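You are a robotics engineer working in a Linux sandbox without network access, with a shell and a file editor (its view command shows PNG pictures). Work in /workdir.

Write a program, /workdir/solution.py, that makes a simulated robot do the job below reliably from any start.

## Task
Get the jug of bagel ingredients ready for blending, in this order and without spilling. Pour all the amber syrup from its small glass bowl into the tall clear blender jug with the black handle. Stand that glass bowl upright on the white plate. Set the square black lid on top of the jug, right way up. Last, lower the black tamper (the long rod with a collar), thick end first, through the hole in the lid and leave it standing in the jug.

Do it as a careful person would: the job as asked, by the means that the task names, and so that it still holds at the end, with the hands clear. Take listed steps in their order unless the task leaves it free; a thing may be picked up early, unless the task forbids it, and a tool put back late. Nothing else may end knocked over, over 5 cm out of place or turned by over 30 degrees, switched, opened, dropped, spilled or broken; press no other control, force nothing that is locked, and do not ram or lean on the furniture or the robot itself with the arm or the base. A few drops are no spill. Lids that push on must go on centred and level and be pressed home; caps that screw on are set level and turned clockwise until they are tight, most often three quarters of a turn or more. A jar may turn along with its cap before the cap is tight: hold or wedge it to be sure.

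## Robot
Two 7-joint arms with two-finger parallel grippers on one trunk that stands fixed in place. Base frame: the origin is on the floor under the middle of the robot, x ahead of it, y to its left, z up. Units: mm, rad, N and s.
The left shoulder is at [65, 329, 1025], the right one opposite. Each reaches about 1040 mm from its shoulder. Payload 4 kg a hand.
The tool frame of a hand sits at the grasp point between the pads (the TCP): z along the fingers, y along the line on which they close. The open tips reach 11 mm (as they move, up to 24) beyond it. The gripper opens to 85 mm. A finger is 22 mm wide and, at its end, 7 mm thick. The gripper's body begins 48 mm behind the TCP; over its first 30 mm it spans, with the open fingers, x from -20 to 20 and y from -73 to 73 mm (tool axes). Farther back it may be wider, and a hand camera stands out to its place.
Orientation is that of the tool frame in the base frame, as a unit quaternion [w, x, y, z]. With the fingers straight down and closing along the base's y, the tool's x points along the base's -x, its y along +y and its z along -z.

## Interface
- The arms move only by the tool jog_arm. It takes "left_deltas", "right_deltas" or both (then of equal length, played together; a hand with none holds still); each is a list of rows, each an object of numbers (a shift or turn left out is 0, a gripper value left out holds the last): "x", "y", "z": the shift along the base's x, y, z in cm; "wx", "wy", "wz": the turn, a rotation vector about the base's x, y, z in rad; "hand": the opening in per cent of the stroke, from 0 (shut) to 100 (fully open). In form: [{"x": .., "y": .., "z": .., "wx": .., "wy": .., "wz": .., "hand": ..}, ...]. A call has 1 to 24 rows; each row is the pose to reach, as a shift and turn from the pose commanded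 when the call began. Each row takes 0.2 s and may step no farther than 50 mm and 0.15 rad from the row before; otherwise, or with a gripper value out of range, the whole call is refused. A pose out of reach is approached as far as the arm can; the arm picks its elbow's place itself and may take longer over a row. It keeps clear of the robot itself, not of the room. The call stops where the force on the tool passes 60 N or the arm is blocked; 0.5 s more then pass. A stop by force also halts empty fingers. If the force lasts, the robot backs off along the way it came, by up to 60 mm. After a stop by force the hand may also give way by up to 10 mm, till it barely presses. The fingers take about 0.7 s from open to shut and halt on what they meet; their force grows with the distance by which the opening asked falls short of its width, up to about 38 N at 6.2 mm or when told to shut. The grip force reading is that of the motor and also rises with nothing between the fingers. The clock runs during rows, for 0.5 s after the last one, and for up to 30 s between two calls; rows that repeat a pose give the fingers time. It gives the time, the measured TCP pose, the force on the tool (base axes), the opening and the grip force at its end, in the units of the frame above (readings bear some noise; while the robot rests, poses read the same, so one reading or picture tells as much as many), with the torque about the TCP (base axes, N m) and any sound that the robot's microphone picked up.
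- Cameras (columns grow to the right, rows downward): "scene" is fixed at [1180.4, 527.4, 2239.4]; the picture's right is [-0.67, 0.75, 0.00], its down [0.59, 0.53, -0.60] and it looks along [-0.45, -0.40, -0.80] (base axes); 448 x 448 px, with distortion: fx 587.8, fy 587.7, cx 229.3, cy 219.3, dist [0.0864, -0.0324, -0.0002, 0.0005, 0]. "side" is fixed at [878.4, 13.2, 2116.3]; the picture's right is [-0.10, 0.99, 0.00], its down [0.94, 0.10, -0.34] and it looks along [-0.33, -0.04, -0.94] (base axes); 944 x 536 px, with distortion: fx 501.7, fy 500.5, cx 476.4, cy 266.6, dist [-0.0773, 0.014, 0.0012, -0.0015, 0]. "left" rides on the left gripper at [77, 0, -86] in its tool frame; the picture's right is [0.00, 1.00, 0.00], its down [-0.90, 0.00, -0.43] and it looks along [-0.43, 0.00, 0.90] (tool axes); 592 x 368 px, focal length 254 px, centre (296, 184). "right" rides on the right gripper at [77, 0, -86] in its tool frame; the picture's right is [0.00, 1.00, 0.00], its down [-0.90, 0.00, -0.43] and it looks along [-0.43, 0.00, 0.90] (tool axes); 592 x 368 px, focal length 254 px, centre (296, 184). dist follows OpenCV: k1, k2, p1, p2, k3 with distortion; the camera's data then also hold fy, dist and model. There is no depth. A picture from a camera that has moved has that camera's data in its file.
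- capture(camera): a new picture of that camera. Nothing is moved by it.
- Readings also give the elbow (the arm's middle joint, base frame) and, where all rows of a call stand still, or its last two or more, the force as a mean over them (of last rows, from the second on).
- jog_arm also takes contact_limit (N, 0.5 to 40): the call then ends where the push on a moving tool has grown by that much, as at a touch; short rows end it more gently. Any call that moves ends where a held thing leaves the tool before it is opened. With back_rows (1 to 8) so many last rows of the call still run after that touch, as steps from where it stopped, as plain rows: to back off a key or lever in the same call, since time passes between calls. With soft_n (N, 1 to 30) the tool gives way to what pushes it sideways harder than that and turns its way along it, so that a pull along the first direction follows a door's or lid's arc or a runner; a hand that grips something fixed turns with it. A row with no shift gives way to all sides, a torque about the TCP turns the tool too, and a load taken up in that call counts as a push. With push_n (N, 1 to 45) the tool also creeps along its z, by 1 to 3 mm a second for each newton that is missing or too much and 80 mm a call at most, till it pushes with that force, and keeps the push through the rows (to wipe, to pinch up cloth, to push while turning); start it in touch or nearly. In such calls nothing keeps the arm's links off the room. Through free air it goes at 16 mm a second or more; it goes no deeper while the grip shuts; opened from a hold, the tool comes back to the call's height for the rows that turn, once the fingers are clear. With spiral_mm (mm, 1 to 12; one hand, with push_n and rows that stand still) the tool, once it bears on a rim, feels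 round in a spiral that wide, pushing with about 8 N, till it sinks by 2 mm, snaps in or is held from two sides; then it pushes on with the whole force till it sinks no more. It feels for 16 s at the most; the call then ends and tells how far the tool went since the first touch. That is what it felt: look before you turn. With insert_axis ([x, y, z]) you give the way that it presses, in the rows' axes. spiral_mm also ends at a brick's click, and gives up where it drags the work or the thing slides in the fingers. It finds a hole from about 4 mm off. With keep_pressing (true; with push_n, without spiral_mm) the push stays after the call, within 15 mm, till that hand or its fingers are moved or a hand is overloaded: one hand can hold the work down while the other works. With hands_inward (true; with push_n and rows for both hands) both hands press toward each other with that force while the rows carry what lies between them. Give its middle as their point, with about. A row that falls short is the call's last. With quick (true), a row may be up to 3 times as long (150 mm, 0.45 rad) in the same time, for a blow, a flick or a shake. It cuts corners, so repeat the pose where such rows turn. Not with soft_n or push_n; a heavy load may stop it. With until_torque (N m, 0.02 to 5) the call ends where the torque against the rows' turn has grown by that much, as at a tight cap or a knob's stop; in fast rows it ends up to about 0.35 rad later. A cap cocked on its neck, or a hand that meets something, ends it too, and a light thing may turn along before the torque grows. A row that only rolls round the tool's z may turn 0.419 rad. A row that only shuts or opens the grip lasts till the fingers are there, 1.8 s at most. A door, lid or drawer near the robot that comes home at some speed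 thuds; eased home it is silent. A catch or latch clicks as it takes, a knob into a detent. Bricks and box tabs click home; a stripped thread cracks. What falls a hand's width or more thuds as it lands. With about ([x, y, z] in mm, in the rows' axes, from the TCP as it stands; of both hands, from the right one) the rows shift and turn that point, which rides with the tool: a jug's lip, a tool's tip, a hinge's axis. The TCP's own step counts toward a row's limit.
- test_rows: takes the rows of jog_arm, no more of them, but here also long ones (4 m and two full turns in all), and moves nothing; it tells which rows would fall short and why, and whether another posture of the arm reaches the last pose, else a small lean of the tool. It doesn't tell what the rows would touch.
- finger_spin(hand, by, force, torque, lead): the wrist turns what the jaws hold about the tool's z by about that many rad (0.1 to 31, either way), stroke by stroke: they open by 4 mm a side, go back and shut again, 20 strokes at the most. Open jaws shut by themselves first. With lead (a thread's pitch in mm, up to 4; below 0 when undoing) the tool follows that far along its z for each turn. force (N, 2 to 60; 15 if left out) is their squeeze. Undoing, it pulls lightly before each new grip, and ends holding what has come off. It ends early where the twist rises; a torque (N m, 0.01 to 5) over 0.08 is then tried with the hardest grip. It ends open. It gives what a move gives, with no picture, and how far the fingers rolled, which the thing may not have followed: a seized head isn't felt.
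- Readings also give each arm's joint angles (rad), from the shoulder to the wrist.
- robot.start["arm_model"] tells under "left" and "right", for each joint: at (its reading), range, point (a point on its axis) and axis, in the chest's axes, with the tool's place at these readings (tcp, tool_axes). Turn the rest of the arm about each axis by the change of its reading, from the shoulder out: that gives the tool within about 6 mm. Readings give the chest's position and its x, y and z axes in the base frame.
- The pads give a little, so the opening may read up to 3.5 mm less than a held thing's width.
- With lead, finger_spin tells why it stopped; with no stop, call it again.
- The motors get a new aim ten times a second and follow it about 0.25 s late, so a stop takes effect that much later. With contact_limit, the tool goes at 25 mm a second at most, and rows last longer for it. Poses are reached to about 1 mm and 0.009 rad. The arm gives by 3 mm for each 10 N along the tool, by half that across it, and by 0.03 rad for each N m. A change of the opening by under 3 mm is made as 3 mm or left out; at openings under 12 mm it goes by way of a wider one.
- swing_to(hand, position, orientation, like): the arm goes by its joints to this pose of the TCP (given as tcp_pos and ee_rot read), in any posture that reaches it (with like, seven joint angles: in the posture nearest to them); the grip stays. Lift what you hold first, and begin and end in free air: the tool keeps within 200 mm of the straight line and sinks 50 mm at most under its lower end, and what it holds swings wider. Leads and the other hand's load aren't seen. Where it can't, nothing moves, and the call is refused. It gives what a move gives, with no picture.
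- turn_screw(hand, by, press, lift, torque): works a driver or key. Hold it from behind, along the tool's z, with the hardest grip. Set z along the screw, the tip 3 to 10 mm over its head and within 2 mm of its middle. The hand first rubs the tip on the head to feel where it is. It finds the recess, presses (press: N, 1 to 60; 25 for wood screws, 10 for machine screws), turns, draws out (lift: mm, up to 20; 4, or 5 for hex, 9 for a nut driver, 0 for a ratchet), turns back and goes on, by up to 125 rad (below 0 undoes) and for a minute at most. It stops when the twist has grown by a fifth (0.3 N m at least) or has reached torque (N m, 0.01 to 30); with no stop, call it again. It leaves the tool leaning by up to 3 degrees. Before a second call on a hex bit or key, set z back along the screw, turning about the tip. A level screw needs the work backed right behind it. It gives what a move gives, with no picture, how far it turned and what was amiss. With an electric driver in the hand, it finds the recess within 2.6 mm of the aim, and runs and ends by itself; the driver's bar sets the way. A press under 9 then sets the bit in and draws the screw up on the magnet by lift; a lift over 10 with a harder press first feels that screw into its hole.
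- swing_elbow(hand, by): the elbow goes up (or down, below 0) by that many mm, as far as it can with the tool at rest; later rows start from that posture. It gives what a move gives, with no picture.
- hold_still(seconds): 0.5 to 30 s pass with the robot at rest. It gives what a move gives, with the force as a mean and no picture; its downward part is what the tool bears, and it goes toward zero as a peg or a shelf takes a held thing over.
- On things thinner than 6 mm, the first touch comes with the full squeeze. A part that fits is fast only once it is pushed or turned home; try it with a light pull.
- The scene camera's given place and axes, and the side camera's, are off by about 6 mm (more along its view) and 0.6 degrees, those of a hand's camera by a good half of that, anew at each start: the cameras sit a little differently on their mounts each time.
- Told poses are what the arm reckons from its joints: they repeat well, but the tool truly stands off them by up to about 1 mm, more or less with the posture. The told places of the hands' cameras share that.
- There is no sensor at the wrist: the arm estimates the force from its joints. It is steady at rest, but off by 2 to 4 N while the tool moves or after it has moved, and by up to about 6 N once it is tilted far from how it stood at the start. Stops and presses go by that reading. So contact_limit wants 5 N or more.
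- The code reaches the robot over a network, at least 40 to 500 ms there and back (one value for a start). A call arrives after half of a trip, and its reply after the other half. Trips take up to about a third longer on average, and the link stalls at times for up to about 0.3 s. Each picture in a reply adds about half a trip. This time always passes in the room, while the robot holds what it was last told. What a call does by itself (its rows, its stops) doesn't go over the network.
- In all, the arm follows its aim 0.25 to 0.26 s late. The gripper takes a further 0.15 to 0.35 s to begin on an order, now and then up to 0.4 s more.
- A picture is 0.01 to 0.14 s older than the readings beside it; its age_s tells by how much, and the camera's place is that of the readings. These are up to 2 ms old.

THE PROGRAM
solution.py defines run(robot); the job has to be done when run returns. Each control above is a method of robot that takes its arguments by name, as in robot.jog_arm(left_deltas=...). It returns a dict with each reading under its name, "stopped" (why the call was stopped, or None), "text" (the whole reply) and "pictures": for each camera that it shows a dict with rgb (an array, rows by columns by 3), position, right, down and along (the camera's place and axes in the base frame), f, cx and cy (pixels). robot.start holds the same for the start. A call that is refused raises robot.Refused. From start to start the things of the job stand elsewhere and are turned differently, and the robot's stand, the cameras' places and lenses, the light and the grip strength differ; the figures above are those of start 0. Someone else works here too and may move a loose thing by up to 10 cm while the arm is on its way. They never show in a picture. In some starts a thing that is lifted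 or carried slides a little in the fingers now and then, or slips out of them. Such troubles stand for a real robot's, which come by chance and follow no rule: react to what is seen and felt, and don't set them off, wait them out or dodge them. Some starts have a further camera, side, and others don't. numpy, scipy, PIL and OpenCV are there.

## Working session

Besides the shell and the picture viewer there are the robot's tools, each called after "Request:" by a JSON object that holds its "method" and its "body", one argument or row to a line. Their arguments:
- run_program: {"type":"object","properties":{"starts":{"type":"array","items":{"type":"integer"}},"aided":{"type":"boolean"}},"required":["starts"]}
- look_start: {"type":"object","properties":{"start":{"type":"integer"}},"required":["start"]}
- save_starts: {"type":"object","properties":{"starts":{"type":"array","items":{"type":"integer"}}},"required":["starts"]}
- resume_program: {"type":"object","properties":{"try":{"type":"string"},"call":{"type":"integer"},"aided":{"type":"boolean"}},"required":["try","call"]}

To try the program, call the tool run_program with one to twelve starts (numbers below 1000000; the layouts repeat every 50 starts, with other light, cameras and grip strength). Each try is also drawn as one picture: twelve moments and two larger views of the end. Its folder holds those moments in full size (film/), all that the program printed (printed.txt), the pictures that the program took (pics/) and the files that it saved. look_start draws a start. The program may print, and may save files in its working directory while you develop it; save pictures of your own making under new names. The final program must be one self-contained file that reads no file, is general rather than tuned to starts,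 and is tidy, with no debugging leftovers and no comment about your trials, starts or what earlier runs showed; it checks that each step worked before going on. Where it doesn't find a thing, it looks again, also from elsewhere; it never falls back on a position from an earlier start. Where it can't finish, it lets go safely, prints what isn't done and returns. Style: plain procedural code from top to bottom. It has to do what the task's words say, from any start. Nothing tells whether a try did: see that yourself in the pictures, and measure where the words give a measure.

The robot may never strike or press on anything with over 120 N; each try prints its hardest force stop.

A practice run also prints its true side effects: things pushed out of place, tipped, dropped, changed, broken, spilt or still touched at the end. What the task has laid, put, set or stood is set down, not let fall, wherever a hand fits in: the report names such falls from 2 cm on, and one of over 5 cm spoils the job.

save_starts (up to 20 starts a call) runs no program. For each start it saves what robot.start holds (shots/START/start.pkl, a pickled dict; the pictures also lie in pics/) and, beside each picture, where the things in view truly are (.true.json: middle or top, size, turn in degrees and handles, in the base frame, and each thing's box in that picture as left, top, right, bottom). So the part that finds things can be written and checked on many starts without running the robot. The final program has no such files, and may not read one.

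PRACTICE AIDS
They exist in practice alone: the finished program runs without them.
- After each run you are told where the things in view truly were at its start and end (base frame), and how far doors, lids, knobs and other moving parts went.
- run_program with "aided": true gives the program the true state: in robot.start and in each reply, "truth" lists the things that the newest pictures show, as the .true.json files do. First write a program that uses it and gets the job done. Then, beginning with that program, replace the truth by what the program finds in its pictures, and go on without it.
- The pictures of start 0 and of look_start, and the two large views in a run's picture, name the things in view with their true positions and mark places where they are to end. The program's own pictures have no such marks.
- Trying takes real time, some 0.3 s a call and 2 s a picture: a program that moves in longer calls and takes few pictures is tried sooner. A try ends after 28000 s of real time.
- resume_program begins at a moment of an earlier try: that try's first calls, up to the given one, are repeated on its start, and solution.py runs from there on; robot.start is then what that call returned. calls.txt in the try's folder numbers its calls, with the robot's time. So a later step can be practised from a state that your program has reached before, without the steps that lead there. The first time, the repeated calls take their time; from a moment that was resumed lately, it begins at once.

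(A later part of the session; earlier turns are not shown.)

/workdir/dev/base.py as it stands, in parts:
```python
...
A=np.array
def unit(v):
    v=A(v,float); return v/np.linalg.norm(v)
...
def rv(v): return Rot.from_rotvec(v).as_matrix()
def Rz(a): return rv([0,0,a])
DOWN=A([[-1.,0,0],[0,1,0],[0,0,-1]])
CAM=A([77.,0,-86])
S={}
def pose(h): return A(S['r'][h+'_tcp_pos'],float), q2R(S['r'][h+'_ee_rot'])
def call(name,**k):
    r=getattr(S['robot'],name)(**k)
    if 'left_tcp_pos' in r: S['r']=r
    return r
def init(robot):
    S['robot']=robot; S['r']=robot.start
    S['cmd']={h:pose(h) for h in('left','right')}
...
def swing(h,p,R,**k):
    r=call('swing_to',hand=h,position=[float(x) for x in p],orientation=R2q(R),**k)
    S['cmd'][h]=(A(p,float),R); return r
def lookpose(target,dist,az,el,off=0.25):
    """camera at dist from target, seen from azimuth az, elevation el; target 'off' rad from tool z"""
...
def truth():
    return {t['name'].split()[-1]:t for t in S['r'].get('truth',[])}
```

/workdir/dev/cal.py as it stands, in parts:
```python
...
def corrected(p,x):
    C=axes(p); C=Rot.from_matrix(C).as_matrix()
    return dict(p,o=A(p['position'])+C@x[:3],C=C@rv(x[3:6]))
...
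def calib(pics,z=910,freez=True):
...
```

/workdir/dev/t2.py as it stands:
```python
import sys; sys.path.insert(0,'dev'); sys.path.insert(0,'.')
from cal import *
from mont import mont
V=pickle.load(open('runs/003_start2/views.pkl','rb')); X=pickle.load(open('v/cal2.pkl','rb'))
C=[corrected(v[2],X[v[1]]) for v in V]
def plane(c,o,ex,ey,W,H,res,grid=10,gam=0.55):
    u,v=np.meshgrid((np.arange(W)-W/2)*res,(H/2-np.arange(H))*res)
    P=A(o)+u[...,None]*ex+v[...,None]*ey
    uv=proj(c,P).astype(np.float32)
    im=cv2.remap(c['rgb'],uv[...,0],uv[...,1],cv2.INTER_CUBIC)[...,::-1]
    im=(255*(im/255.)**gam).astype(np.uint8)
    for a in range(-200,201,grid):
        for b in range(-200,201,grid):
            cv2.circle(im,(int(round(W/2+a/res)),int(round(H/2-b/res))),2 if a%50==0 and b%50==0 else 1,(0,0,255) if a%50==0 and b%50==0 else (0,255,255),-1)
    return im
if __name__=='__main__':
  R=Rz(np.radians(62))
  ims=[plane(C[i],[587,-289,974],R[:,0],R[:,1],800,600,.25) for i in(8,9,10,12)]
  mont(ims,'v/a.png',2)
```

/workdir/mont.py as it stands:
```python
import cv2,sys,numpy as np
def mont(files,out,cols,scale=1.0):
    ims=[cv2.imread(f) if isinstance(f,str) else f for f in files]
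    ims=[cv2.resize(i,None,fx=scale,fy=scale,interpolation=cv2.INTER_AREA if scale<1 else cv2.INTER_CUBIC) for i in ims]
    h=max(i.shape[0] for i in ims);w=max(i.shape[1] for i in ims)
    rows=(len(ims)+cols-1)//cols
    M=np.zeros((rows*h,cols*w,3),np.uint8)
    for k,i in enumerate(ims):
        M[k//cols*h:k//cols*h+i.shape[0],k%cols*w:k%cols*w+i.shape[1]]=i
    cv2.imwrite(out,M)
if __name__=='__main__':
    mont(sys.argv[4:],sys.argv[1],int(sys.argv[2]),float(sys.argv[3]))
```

View /workdir/v/a.png

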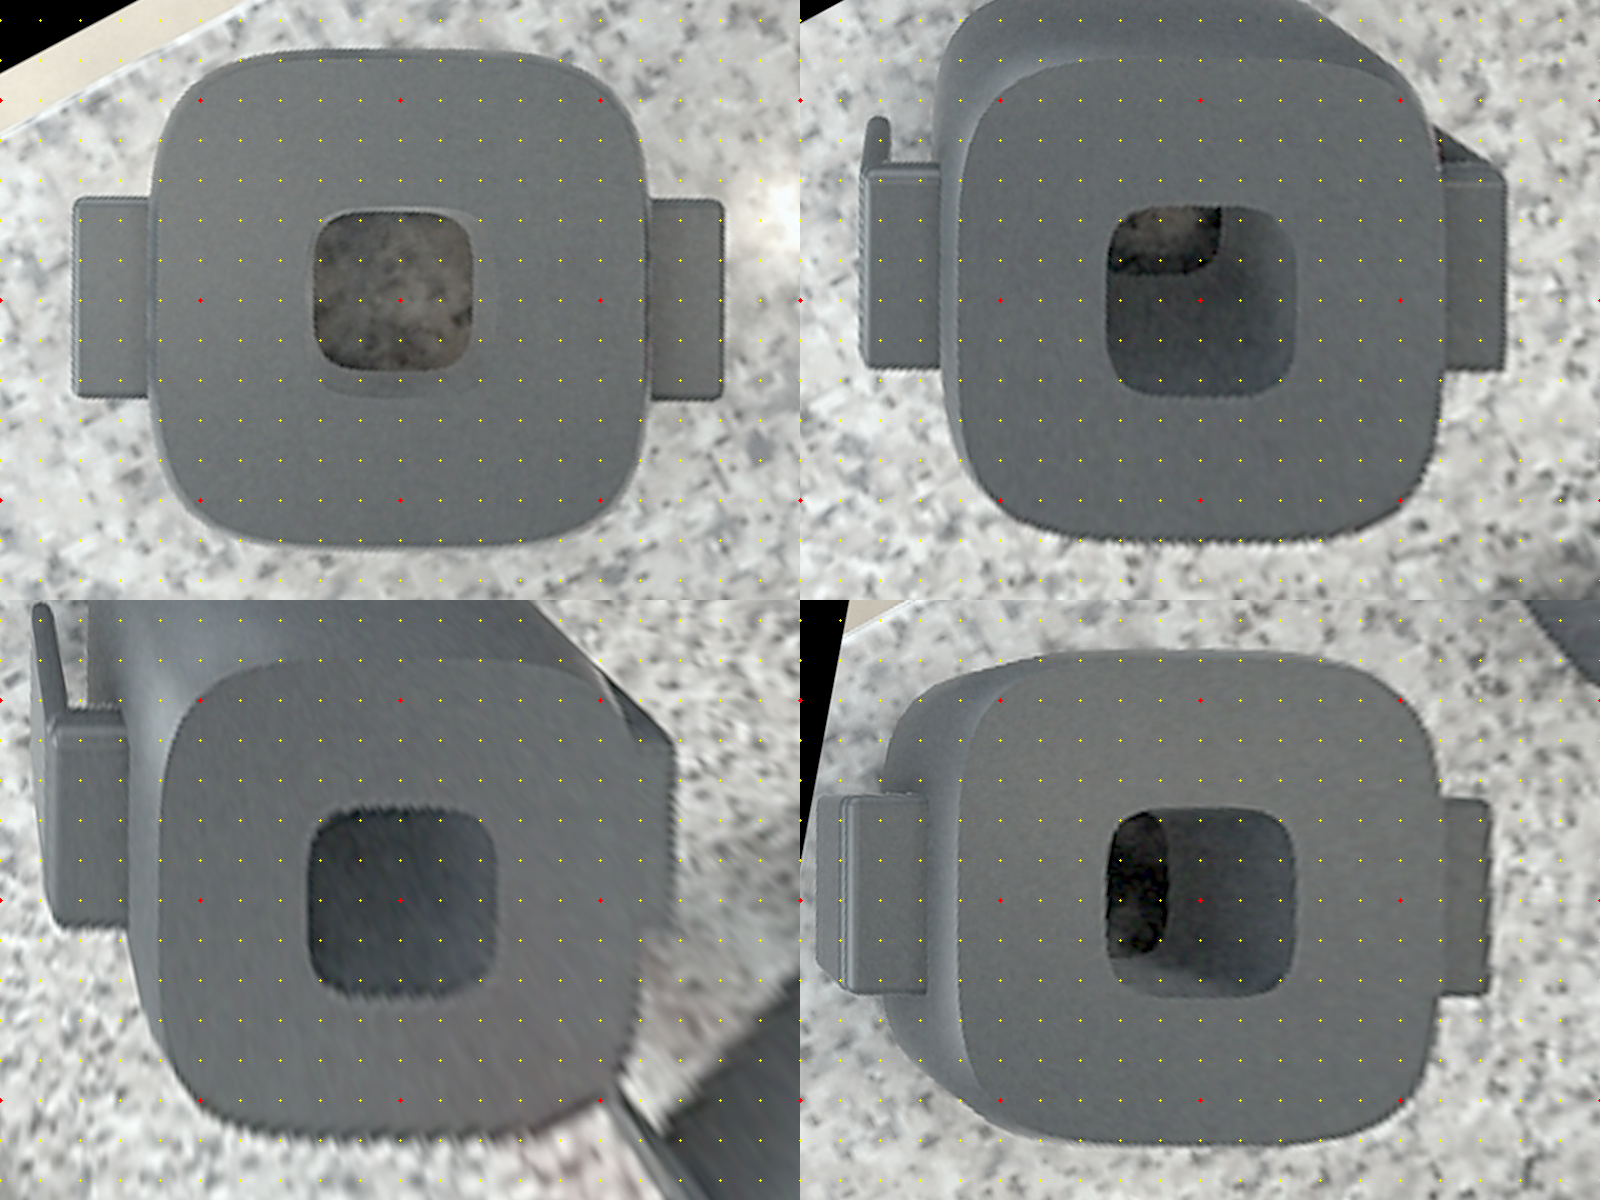

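```bash
cd /workdir; cat > dev/kin.py <<'E'
def arm(start,h):
    m=start['arm_model'][h]; c=A(start['chest position'],float); C=A(start['chest axes'],float).T
    ax=A(m['axis'],float)@C.T; ax/=np.linalg.norm(ax,axis=1)[:,None]
    K=np.cross(np.eye(3)[None],ax[:,None])
    return dict(at=A(m['at']),lim=A(m['range']),pt=A(m['point'])@C.T+c,ax=ax,K=K,tcp=C@A(m['tcp'])+c,
      R=Rot.from_matrix(C@A(m['tool_axes']).T).as_matrix())
def fk(m,q):
    n=len(q);R=np.tile(np.eye(3),(n,1,1));t=np.zeros((n,3));P=np.zeros((n,7,3));Z=np.zeros((n,7,3))
    for i in range(7):
        P[:,i]=R@m['pt'][i]+t;Z[:,i]=R@m['ax'][i]
        a=(q[:,i]-m['at'][i])[:,None,None];K=m['K'][i]
        R=R@(np.eye(3)+np.sin(a)*K+(1-np.cos(a))*(K@K))
        t=P[:,i]-R@m['pt'][i]
    return R@m['tcp']+t,R@m['R'],P,Z
def ik(m,q,p,R,it=40,null=0.15):
    q=A(q,float).copy(); lo,hi=m['lim'].T
    for k in range(it+1):
        pc,Rc,P,Z=fk(m,q)
        e=np.c_[(p-pc)/300,Rot.from_matrix(R@Rc.transpose(0,2,1)).as_rotvec()]
        if k==it: break
        Jt=np.concatenate([np.cross(Z,pc[:,None]-P)/300,Z],2);J=Jt.transpose(0,2,1)
        g=null*(k<it-3)*(np.exp(-(q-lo)/0.25)-np.exp(-(hi-q)/0.25))
        dq=g+(Jt@np.linalg.solve(J@Jt+1e-3*np.eye(6),e[...,None]-J@g[...,None]))[...,0]
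        q=np.clip(q+dq/np.maximum(1,np.abs(dq).max(1)/0.4)[:,None],lo,hi)
    err=300*np.linalg.norm(e,axis=1)
    return q,err,np.minimum(q-lo,hi-q).min(1)
def balls(m,q):
    p,R,P,Z=fk(m,q)
    B=[P[:,a]+(P[:,b]-P[:,a])*s for a,b in((1,3),(3,5)) for s in np.linspace(.2,1,5)]
    r=[52]*10
    for x,y,z,rr in((0,0,-250,50),(0,0,-190,50),(0,0,-130,48),(65,0,-105,45),(0,35,-60,40),(0,-35,-60,40),(0,38,-10,22),(0,-38,-10,22)):
        B.append(p+R@A([x,y,z],float));r.append(rr)
    return np.stack(B,1),A(r,float)
E
cat > dev/e2.py <<'E'
def run(robot):
    init(robot)
    T=truth(); M={h:arm(robot.start,h) for h in('left','right')}
    rng=np.random.default_rng(0)
    out=[]
    b=A(T['bowl']['centre']); j=A(T['jug']['centre']); l=A(T['lid']['centre']); t=A(T['tamper']['centre'])
    def clear(h,q):
        B,r=balls(M[h],q)
        def cyl(c,rad,top):
            d=np.linalg.norm(B[...,:2]-c[:2],axis=-1)-rad; z=B[...,2]-top
            return np.hypot(np.maximum(d,0),np.maximum(z,0))-r
        c=np.minimum.reduce([cyl(j,115,1200),cyl(l,90,975),cyl(b,45,960),cyl(A([1200,0]),300,1050),np.hypot(np.maximum(450-B[...,0],0),np.maximum(B[...,2]-915,0))-r])
        c=np.minimum(c,np.hypot(B[...,0],B[...,1])-100-r)
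        return c.min(1)
    def go(h,Ps,Rs):
        q0=A(S['r'][h+'_joint angles']);n=len(Ps);k=max(6,300//n)
        Ps=np.repeat(Ps,k,0);Rs=np.repeat(Rs,k,0)
        q,err,mar=ik(M[h],q0+rng.normal(size=(n*k,7))*0.9,Ps,Rs)
        c=np.min([clear(h,q0+(q-q0)*s) for s in np.linspace(.1,1,10)],0)
        cost=np.abs(q-q0).sum(1)+1000*((err>2)|(mar<.05)|(c<8))
        for i in np.argsort(cost)[:4]:
            if cost[i]>500: break
            try:
                r=swing(h,Ps[i],Rs[i],like=[float(x) for x in q[i]]); print(r['stopped'],np.abs(A(r[h+'_joint angles'])-q[i]).max().round(2),r['time_s']); return True
            except robot.Refused as e: print('refused',e)
        print('no pose'); return False
    def view(h,tag,target,dist,az,el,off=0.25):
        p,R=lookpose(target,dist,az,el,off); c=p+R@CAM; u=unit(A(target)-c)
        Rs=A([rv(u*a)@R for a in np.arange(12)*np.pi/6]);Ps=c-Rs@CAM
        print(tag,az,el,end=' ')
        if go(h,Ps,Rs):
            call('hold_still',seconds=.5)
            r=call('capture',camera=h); out.append((tag,h,r['pictures'][h],pose(h),r.get('truth')))
    def home(h): go(h,A([[374,335*(1 if h=='left' else -1),1200.]]),A([DOWN]))
    jt=[j[0],j[1],1199]
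    for h,s in(('left',1),('right',-1)):
        for tg,d,az,el in((jt,200,2.5,1.3),(jt,170,2.5,1.0),(jt,190,2.0,.5),(jt,190,1.75,0.1),(jt,220,1.2,0.1),([j[0],j[1],1050],300,1.75,0.1),([j[0],j[1],1050],300,1.1,0.15),([j[0],j[1],950],230,2.4,0.15),([j[0],j[1],1050],300,2.5,0.0)):
            view(h,'jug',tg,d,s*az,el)
        home(h)
        if s>0:
            for d,az,el in((300,3,1.4),(200,2,1.2),(200,4,1.0),(170,2.6,0.1),(170,2.2,0.3)): view(h,'bowl',b,d,az,el)
            home(h)
            view(h,'plate',T['plate']['centre'],280,3,1.2)
            view(h,'plate',T['plate']['centre'],280,2.5,.4)
        else:
            for d,az,el in((300,3,1.4),(200,2,1.2),(200,4,1.0),(220,np.radians(152),0.05),(220,np.radians(242),0.2),(200,3.4,0.05)): view(h,'lid',l,d,az,el)
            home(h)
            view(h,'tamper',t,250,3.14,1.45)
            view(h,'tamper',t,250,3.14,0.6)
        home(h)
    pickle.dump(out,open('views.pkl','wb'))
E
cat dev/base.py dev/kin.py dev/e2.py > solution.py
```

```text
(no output)
```

Request:
{"method": "run_program", "body": {
  "starts": [2],
  "aided": true
}}

```text
start 2: the program ran to its end; ended at 224 s after 87 calls; force stops 0; side effects: none; picture: runs/004_start2/film.png
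truly, at the start (base frame, mm): glass syrup bowl middle [607.0, 295.0, 935.0], turned 151.0 degrees; blender jug middle [581.0, -22.0, 1055.0], turned -170.0 degrees; side plate middle [830.0, 170.0, 920.0], turned -90.0 degrees; blender lid middle [587.0, -289.0, 942.0], turned 62.0 degrees; blender tamper middle [805.0, -207.0, 944.0], turned -142.0 degrees
truly, at the end (base frame, mm): glass syrup bowl middle [607.0, 295.0, 935.0], turned 151.0 degrees; blender jug middle [562.0, -45.0, 1055.0], turned -158.0 degrees; side plate middle [830.0, 170.0, 920.0], turned -90.0 degrees; blender lid middle [587.0, -289.0, 942.0], turned 62.0 degrees; blender tamper middle [805.0, -207.0, 944.0], turned -142.0 degrees
truly, parts that move: baking unit top drawer slides from 0 (shut) to 380 (open) mm: 0 at the start, 0 to 0 on the way, 0 at the end; bowl cupboard drawer slides from 0 (shut) to 380 (open) mm: 0 at the start, 0 to 0 on the way, 0 at the end; kitchen scale tare button slides from 0 (shut) to 2 (open) mm: -0 at the start, -0 to -0 on the way, -0 at the end
jug 2.5 1.3 None 0.02 7.4
jug 2.5 1.0 None 0.07 13.2
jug 2.0 0.5 None 0.04 18.8
jug 1.75 0.1 None 2.57 28.6
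jug 1.2 0.1 None 0.03 34.2
jug 1.75 0.1 None 0.03 38.9
jug 1.1 0.15 None 0.04 45.9
jug 2.4 0.15 no pose
jug 2.5 0.0 no pose
None 0.01 54.9
bowl 3 1.4 None 0.05 59.7
bowl 2 1.2 None 0.06 63.3
bowl 4 1.0 None 0.0 71.3
bowl 2.6 0.1 None 0.0 79.4
bowl 2.2 0.3 None 0.16 84.8
None 0.02 95.6
plate 3 1.2 None 0.0 99.7
plate 2.5 0.4 None 0.07 105.9
None 0.02 112.0
jug -2.5 1.3 None 0.04 119.4
jug -2.5 1.0 None 0.03 125.2
jug -2.0 0.5 None 0.0 130.8
jug -1.75 0.1 None 0.09 145.9
jug -1.2 0.1 None 0.98 151.7
jug -1.75 0.1 stopped (right hand): the arm was blocked (hand on something outside); the commanded pose is now the measured one 0.18 156.0
jug -1.1 0.15 None 0.0 162.9
jug -2.4 0.15 no pose
jug -2.5 0.0 no pose
None 0.02 172.0
lid 3 1.4 None 0.04 175.9
lid 2 1.2 None 0.05 182.7
lid 4 1.0 None 0.05 186.7
lid 2.652900463031381 0.05 no pose
lid 4.223696789826278 0.2 None 0.06 195.2
lid 3.4 0.05 no pose
None 0.02 201.8
tamper 3.14 1.45 None 0.04 208.7
tamper 3.14 0.6 None 0.03 217.2
None 0.16 223.8
```

```bash
cd /workdir; python3 - <<'E'
import pickle,sys,cv2
from mont import mont
V=pickle.load(open('runs/004_start2/views.pkl','rb'))
ims=[]
for i,v in enumerate(V):
    im=v[2]['rgb'][:300,96:496,::-1].copy(); cv2.putText(im,str(i),(5,20),0,.7,(0,0,255),2); ims.append(im)
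    print(i,v[0],v[1],[t['centre'][:2] for t in v[4] if 'jug' in t['name']],end='; ')
mont(ims,'v/a.png',5)
E
```

```text
0 jug left [[581.0, -22.0]]; 1 jug left [[581.0, -22.0]]; 2 jug left [[581.0, -22.0]]; 3 jug left [[581.0, -22.0]]; 4 jug left [[581.0, -22.0]]; 5 jug left [[581.0, -22.0]]; 6 jug left [[581.0, -22.0]]; 7 bowl left [[581.0, -22.0]]; 8 bowl left [[581.0, -22.0]]; 9 bowl left [[581.0, -22.0]]; 10 bowl left [[581.0, -22.0]]; 11 bowl left [[581.0, -22.0]]; 12 plate left [[581.0, -22.0]]; 13 plate left [[581.0, -22.0]]; 14 jug right [[581.0, -22.0]]; 15 jug right [[581.0, -22.0]]; 16 jug right [[581.0, -22.0]]; 17 jug right [[581.0, -22.0]]; 18 jug right [[564.0, -43.0]]; 19 jug right [[566.0, -44.0]]; 20 jug right [[566.0, -44.0]]; 21 lid right [[566.0, -44.0]]; 22 lid right [[566.0, -44.0]]; 23 lid right [[566.0, -44.0]]; 24 lid right [[566.0, -44.0]]; 25 tamper right [[566.0, -44.0]]; 26 tamper right [[566.0, -44.0]]; 
```

View /workdir/v/a.png

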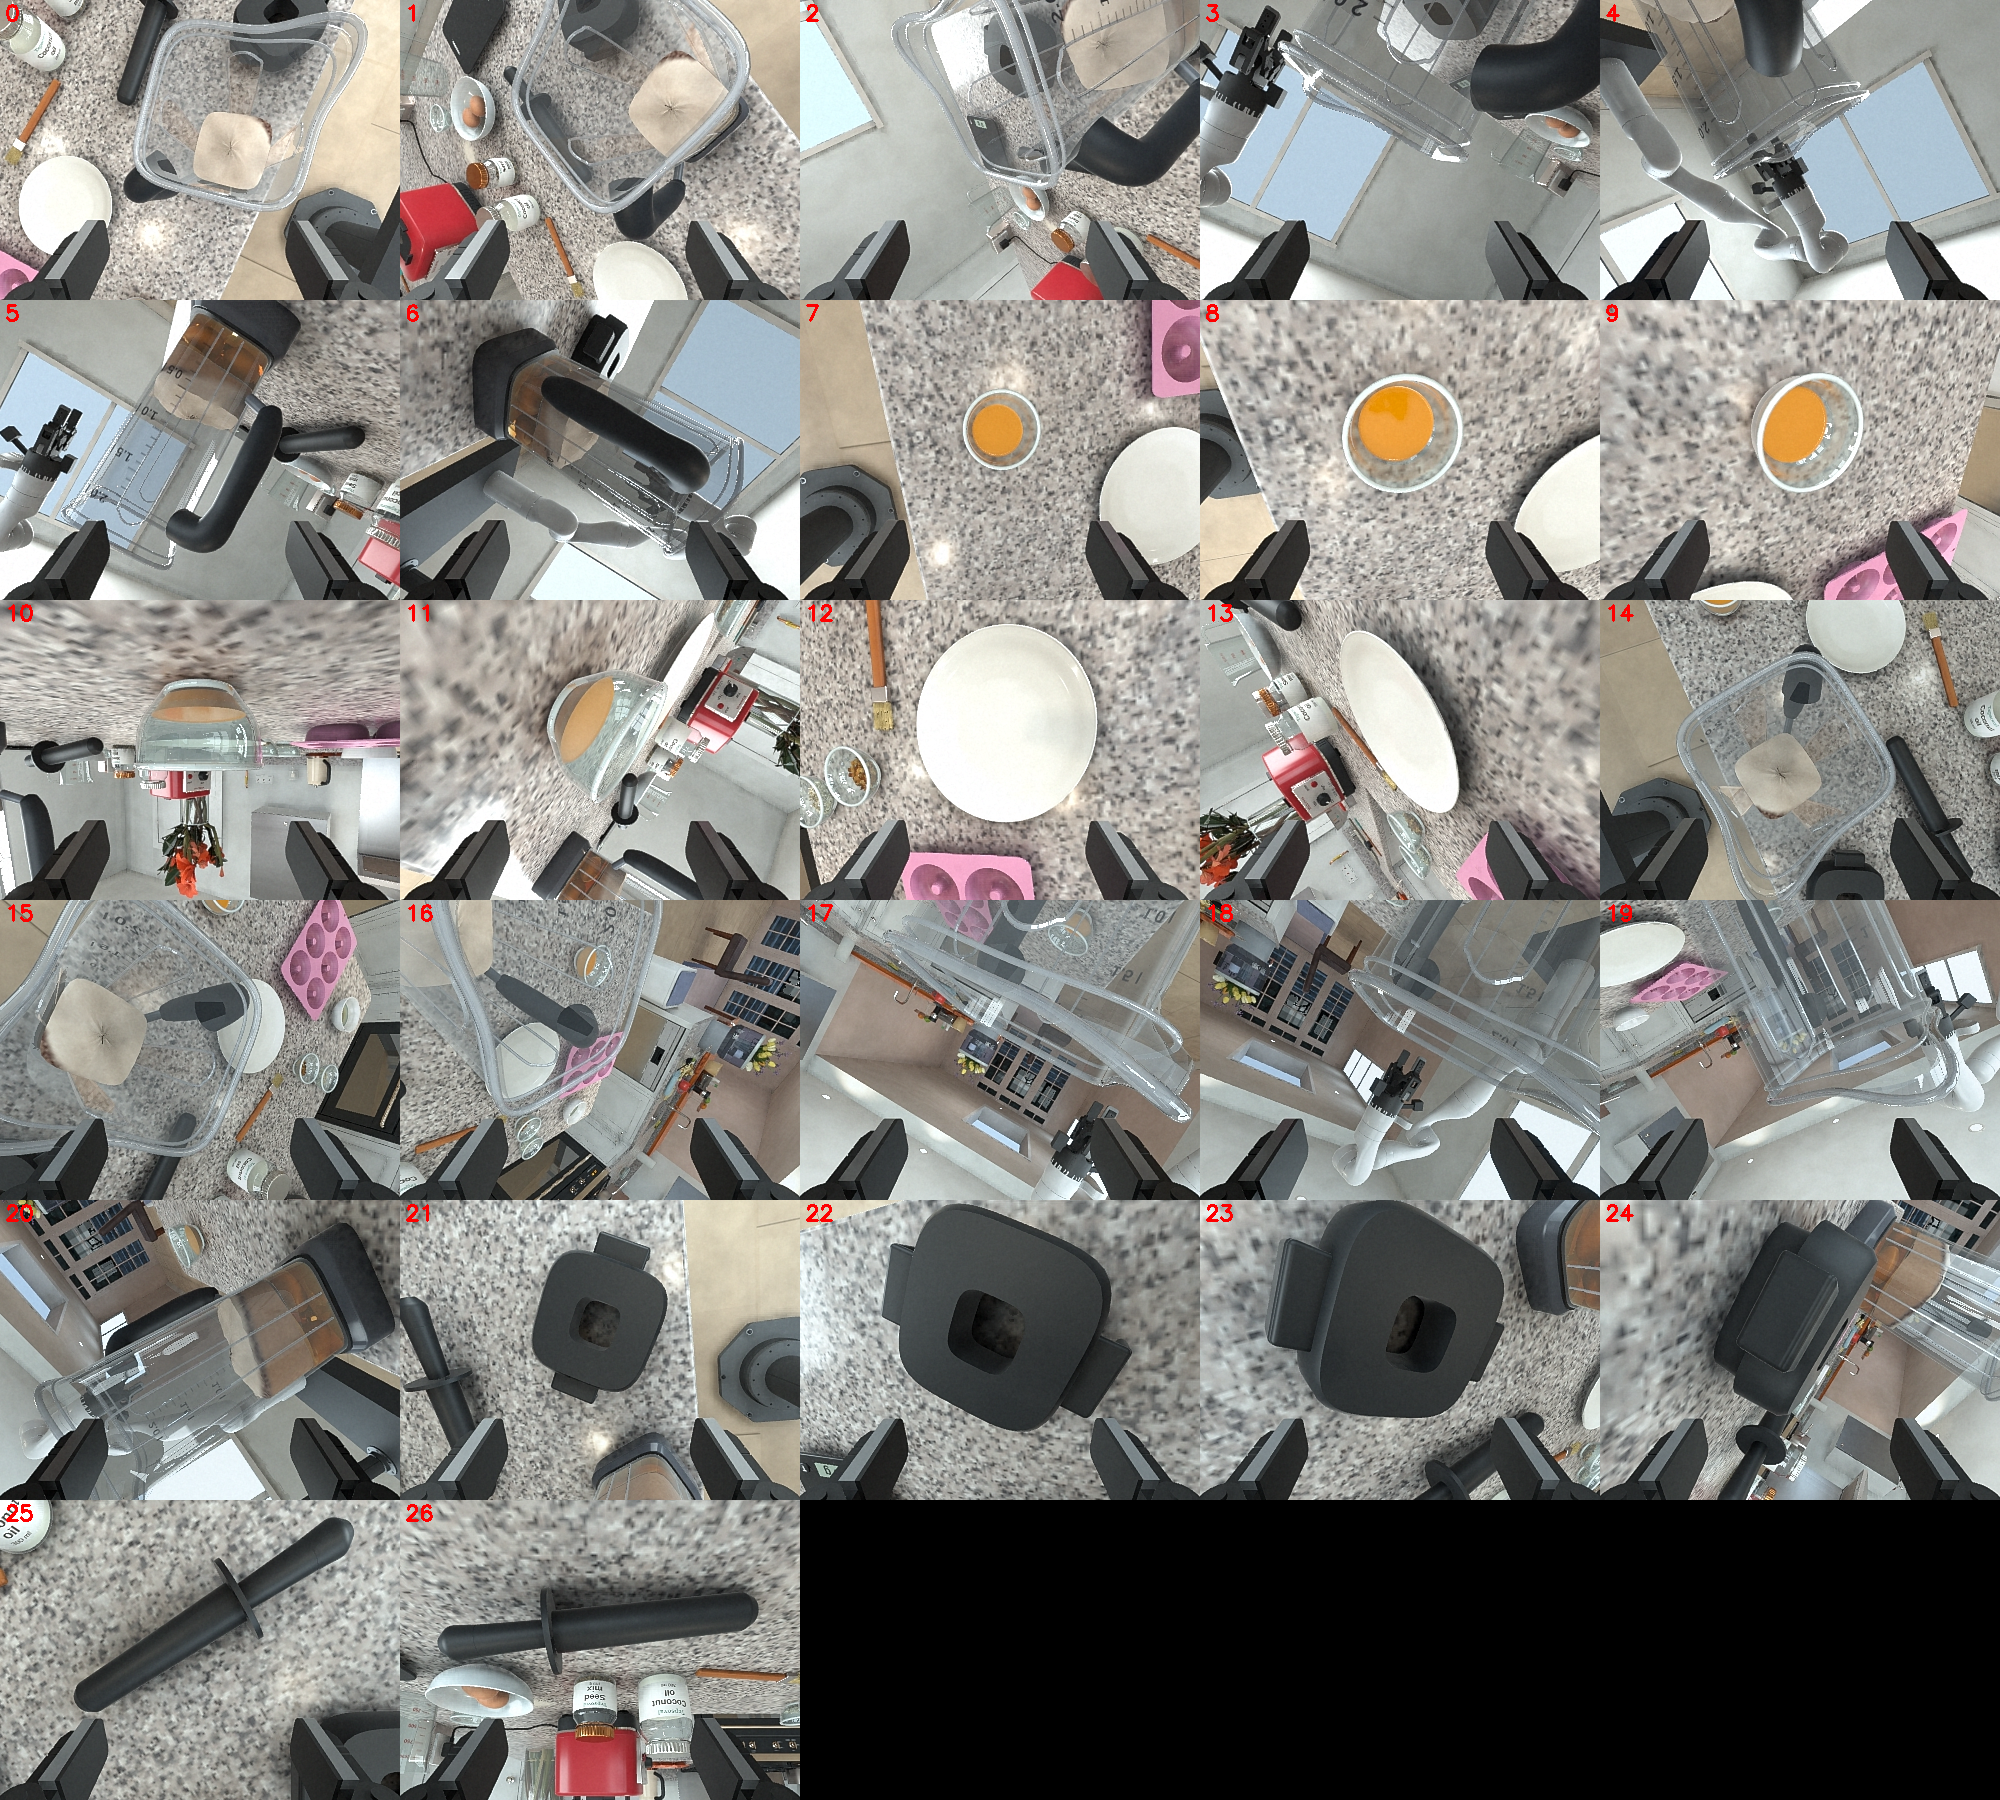

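```bash
cd /workdir; cat > dev/t3.py <<'E'
import sys; sys.path.insert(0,'dev'); sys.path.insert(0,'.')
from cal import *
from mont import mont
from t2 import plane
import os
V=pickle.load(open('runs/004_start2/views.pkl','rb'))
if not os.path.exists('v/cal4.pkl'):
    X={'left':calib([V[i][2] for i in (7,8,9,11,12,13)]),'right':calib([V[i][2] for i in (21,22,23,25,26)])}
    pickle.dump(X,open('v/cal4.pkl','wb'))
X=pickle.load(open('v/cal4.pkl','rb'))
C=[corrected(v[2],X[v[1]]) for v in V]
ez=A([0,0,1.])
def side(i,o,W,H,res,**k):
    d=A(o)-C[i]['o']; d[2]=0; ex=unit(np.cross(d,ez)); return plane(C[i],o,ex,ez,W,H,res,**k)
hd=Rz(np.radians(55))[:,0]; J=A([581,-22,0])-25*hd
if __name__=='__main__':
    R=Rz(np.radians(10))
    ims=[plane(C[i],J+[0,0,1195],R[:,0],R[:,1],600,600,1/3,gam=1) for i in(0,1,14,15)]
    mont(ims,'v/a.png',2)
    print(J)
E
python3 dev/t3.py
```

```text
[60, 9, 14, 10, 17] [1.52 2.38 0.1 ] [-0.3   0.05 -0.32] 910.0836641220505 0.135834070387574
[67, 12, 16, 15, 18] [1.66 2.37 0.18] [-0.31  0.04 -0.35] 910.21233659598 0.16269362689365607
[12, 46, 51, 24] [0.64 4.63 4.43] [-0.42  0.12  0.08] 911.1256705530877 0.09079795982802352
[10, 43, 49, 59] [0.49 4.19 4.37] [-0.53  0.13  0.15] 911.2147936718108 0.08799967781448004
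[566.66 -42.48   0.  ]
```

View /workdir/v/a.png

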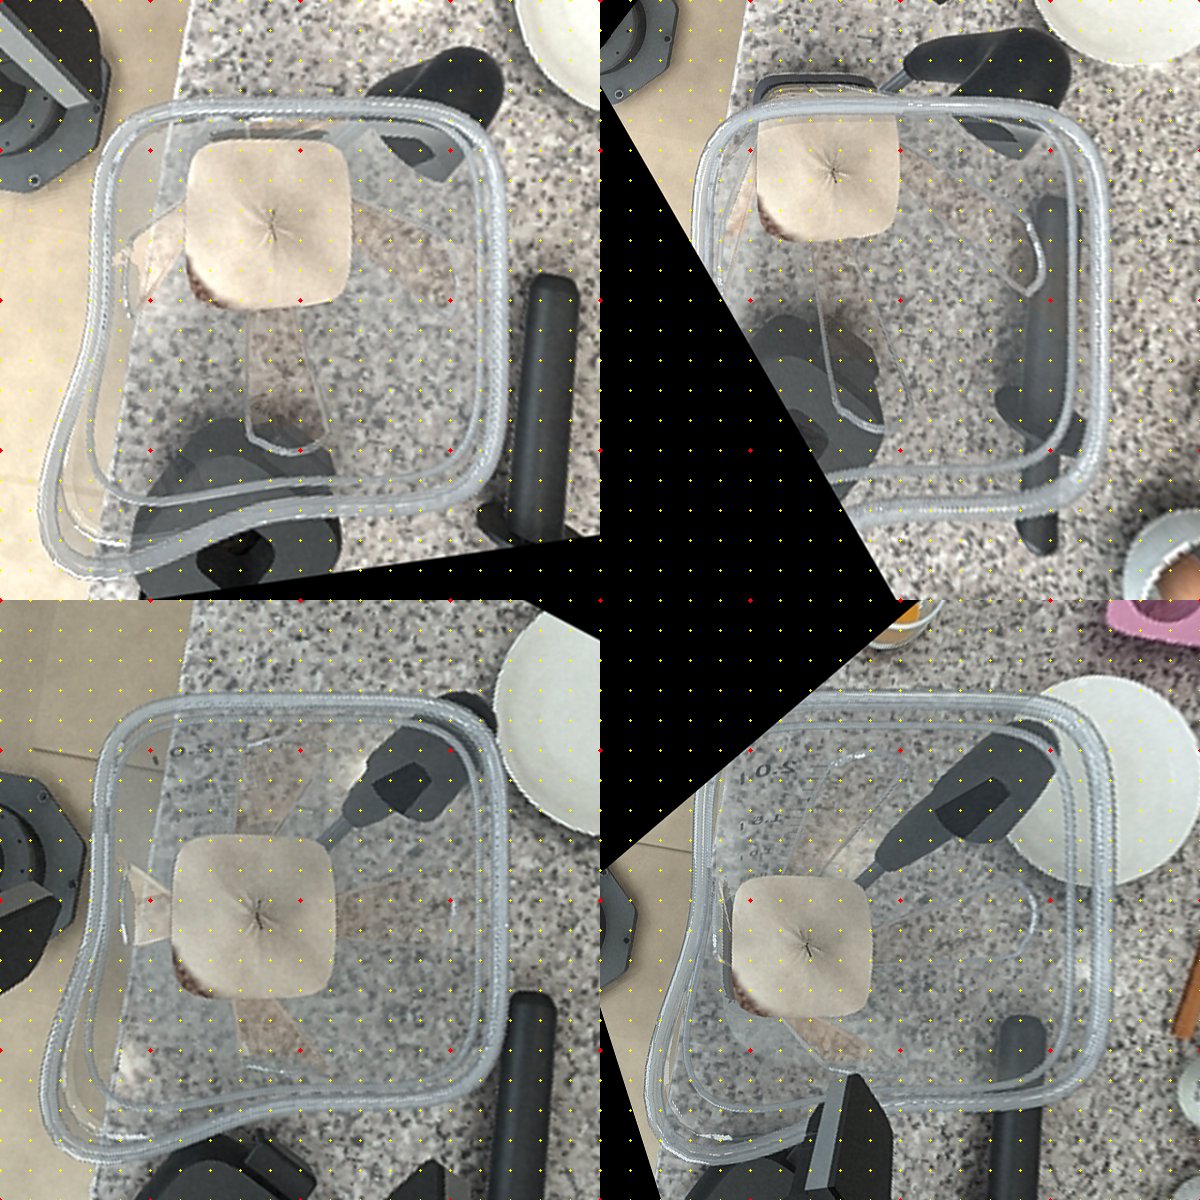

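```bash
cd /workdir; cat > dev/t4.py <<'E'
import sys; sys.path.insert(0,'dev'); sys.path.insert(0,'.')
from t3 import *
a=plane(C[5],J+hd*30+[0,0,1060],-hd,ez,600,800,.4,gam=.7)
b=side(6,J+[0,0,1060],600,800,.4,gam=.7)
c=side(10,[607,295,940],600,400,.2,gam=1)
R=Rz(np.radians(62))
d=side(24,[587,-289,940],600,400,.3)
tt=side(26,[805,-207,940],1200,330,.28)
t2=plane(C[25],[805,-207,944],A([0,-1.,0]),A([1.,0,0]),1200,330,.28)
V3=pickle.load(open('runs/003_start2/views.pkl','rb'))
e=plane(corrected(V3[10][2],X['right']),[587,-289,940],-R[:,0],ez,600,330,.33)
f=side(13,[830,170,920],600,330,.4,gam=1.5)
M=np.vstack([np.hstack([a,b,np.vstack([c,d])]),np.hstack([tt,e]),np.hstack([t2,f])]);cv2.imwrite('v/a.png',M)
for i in (5,6,10,24,26,25,13): print(i,C[i]['o'])
E
python3 dev/t4.py
```

```text
5 [ 531.15  272.32 1081.54]
6 [ 714.17  242.46 1097.23]
10 [463.51 383.53 955.19]
24 [ 491.35 -478.2   987.65]
26 [ 604.87 -206.49 1087.62]
25 [ 770.32 -205.54 1188.4 ]
13 [ 625.23  326.72 1029.08]
```

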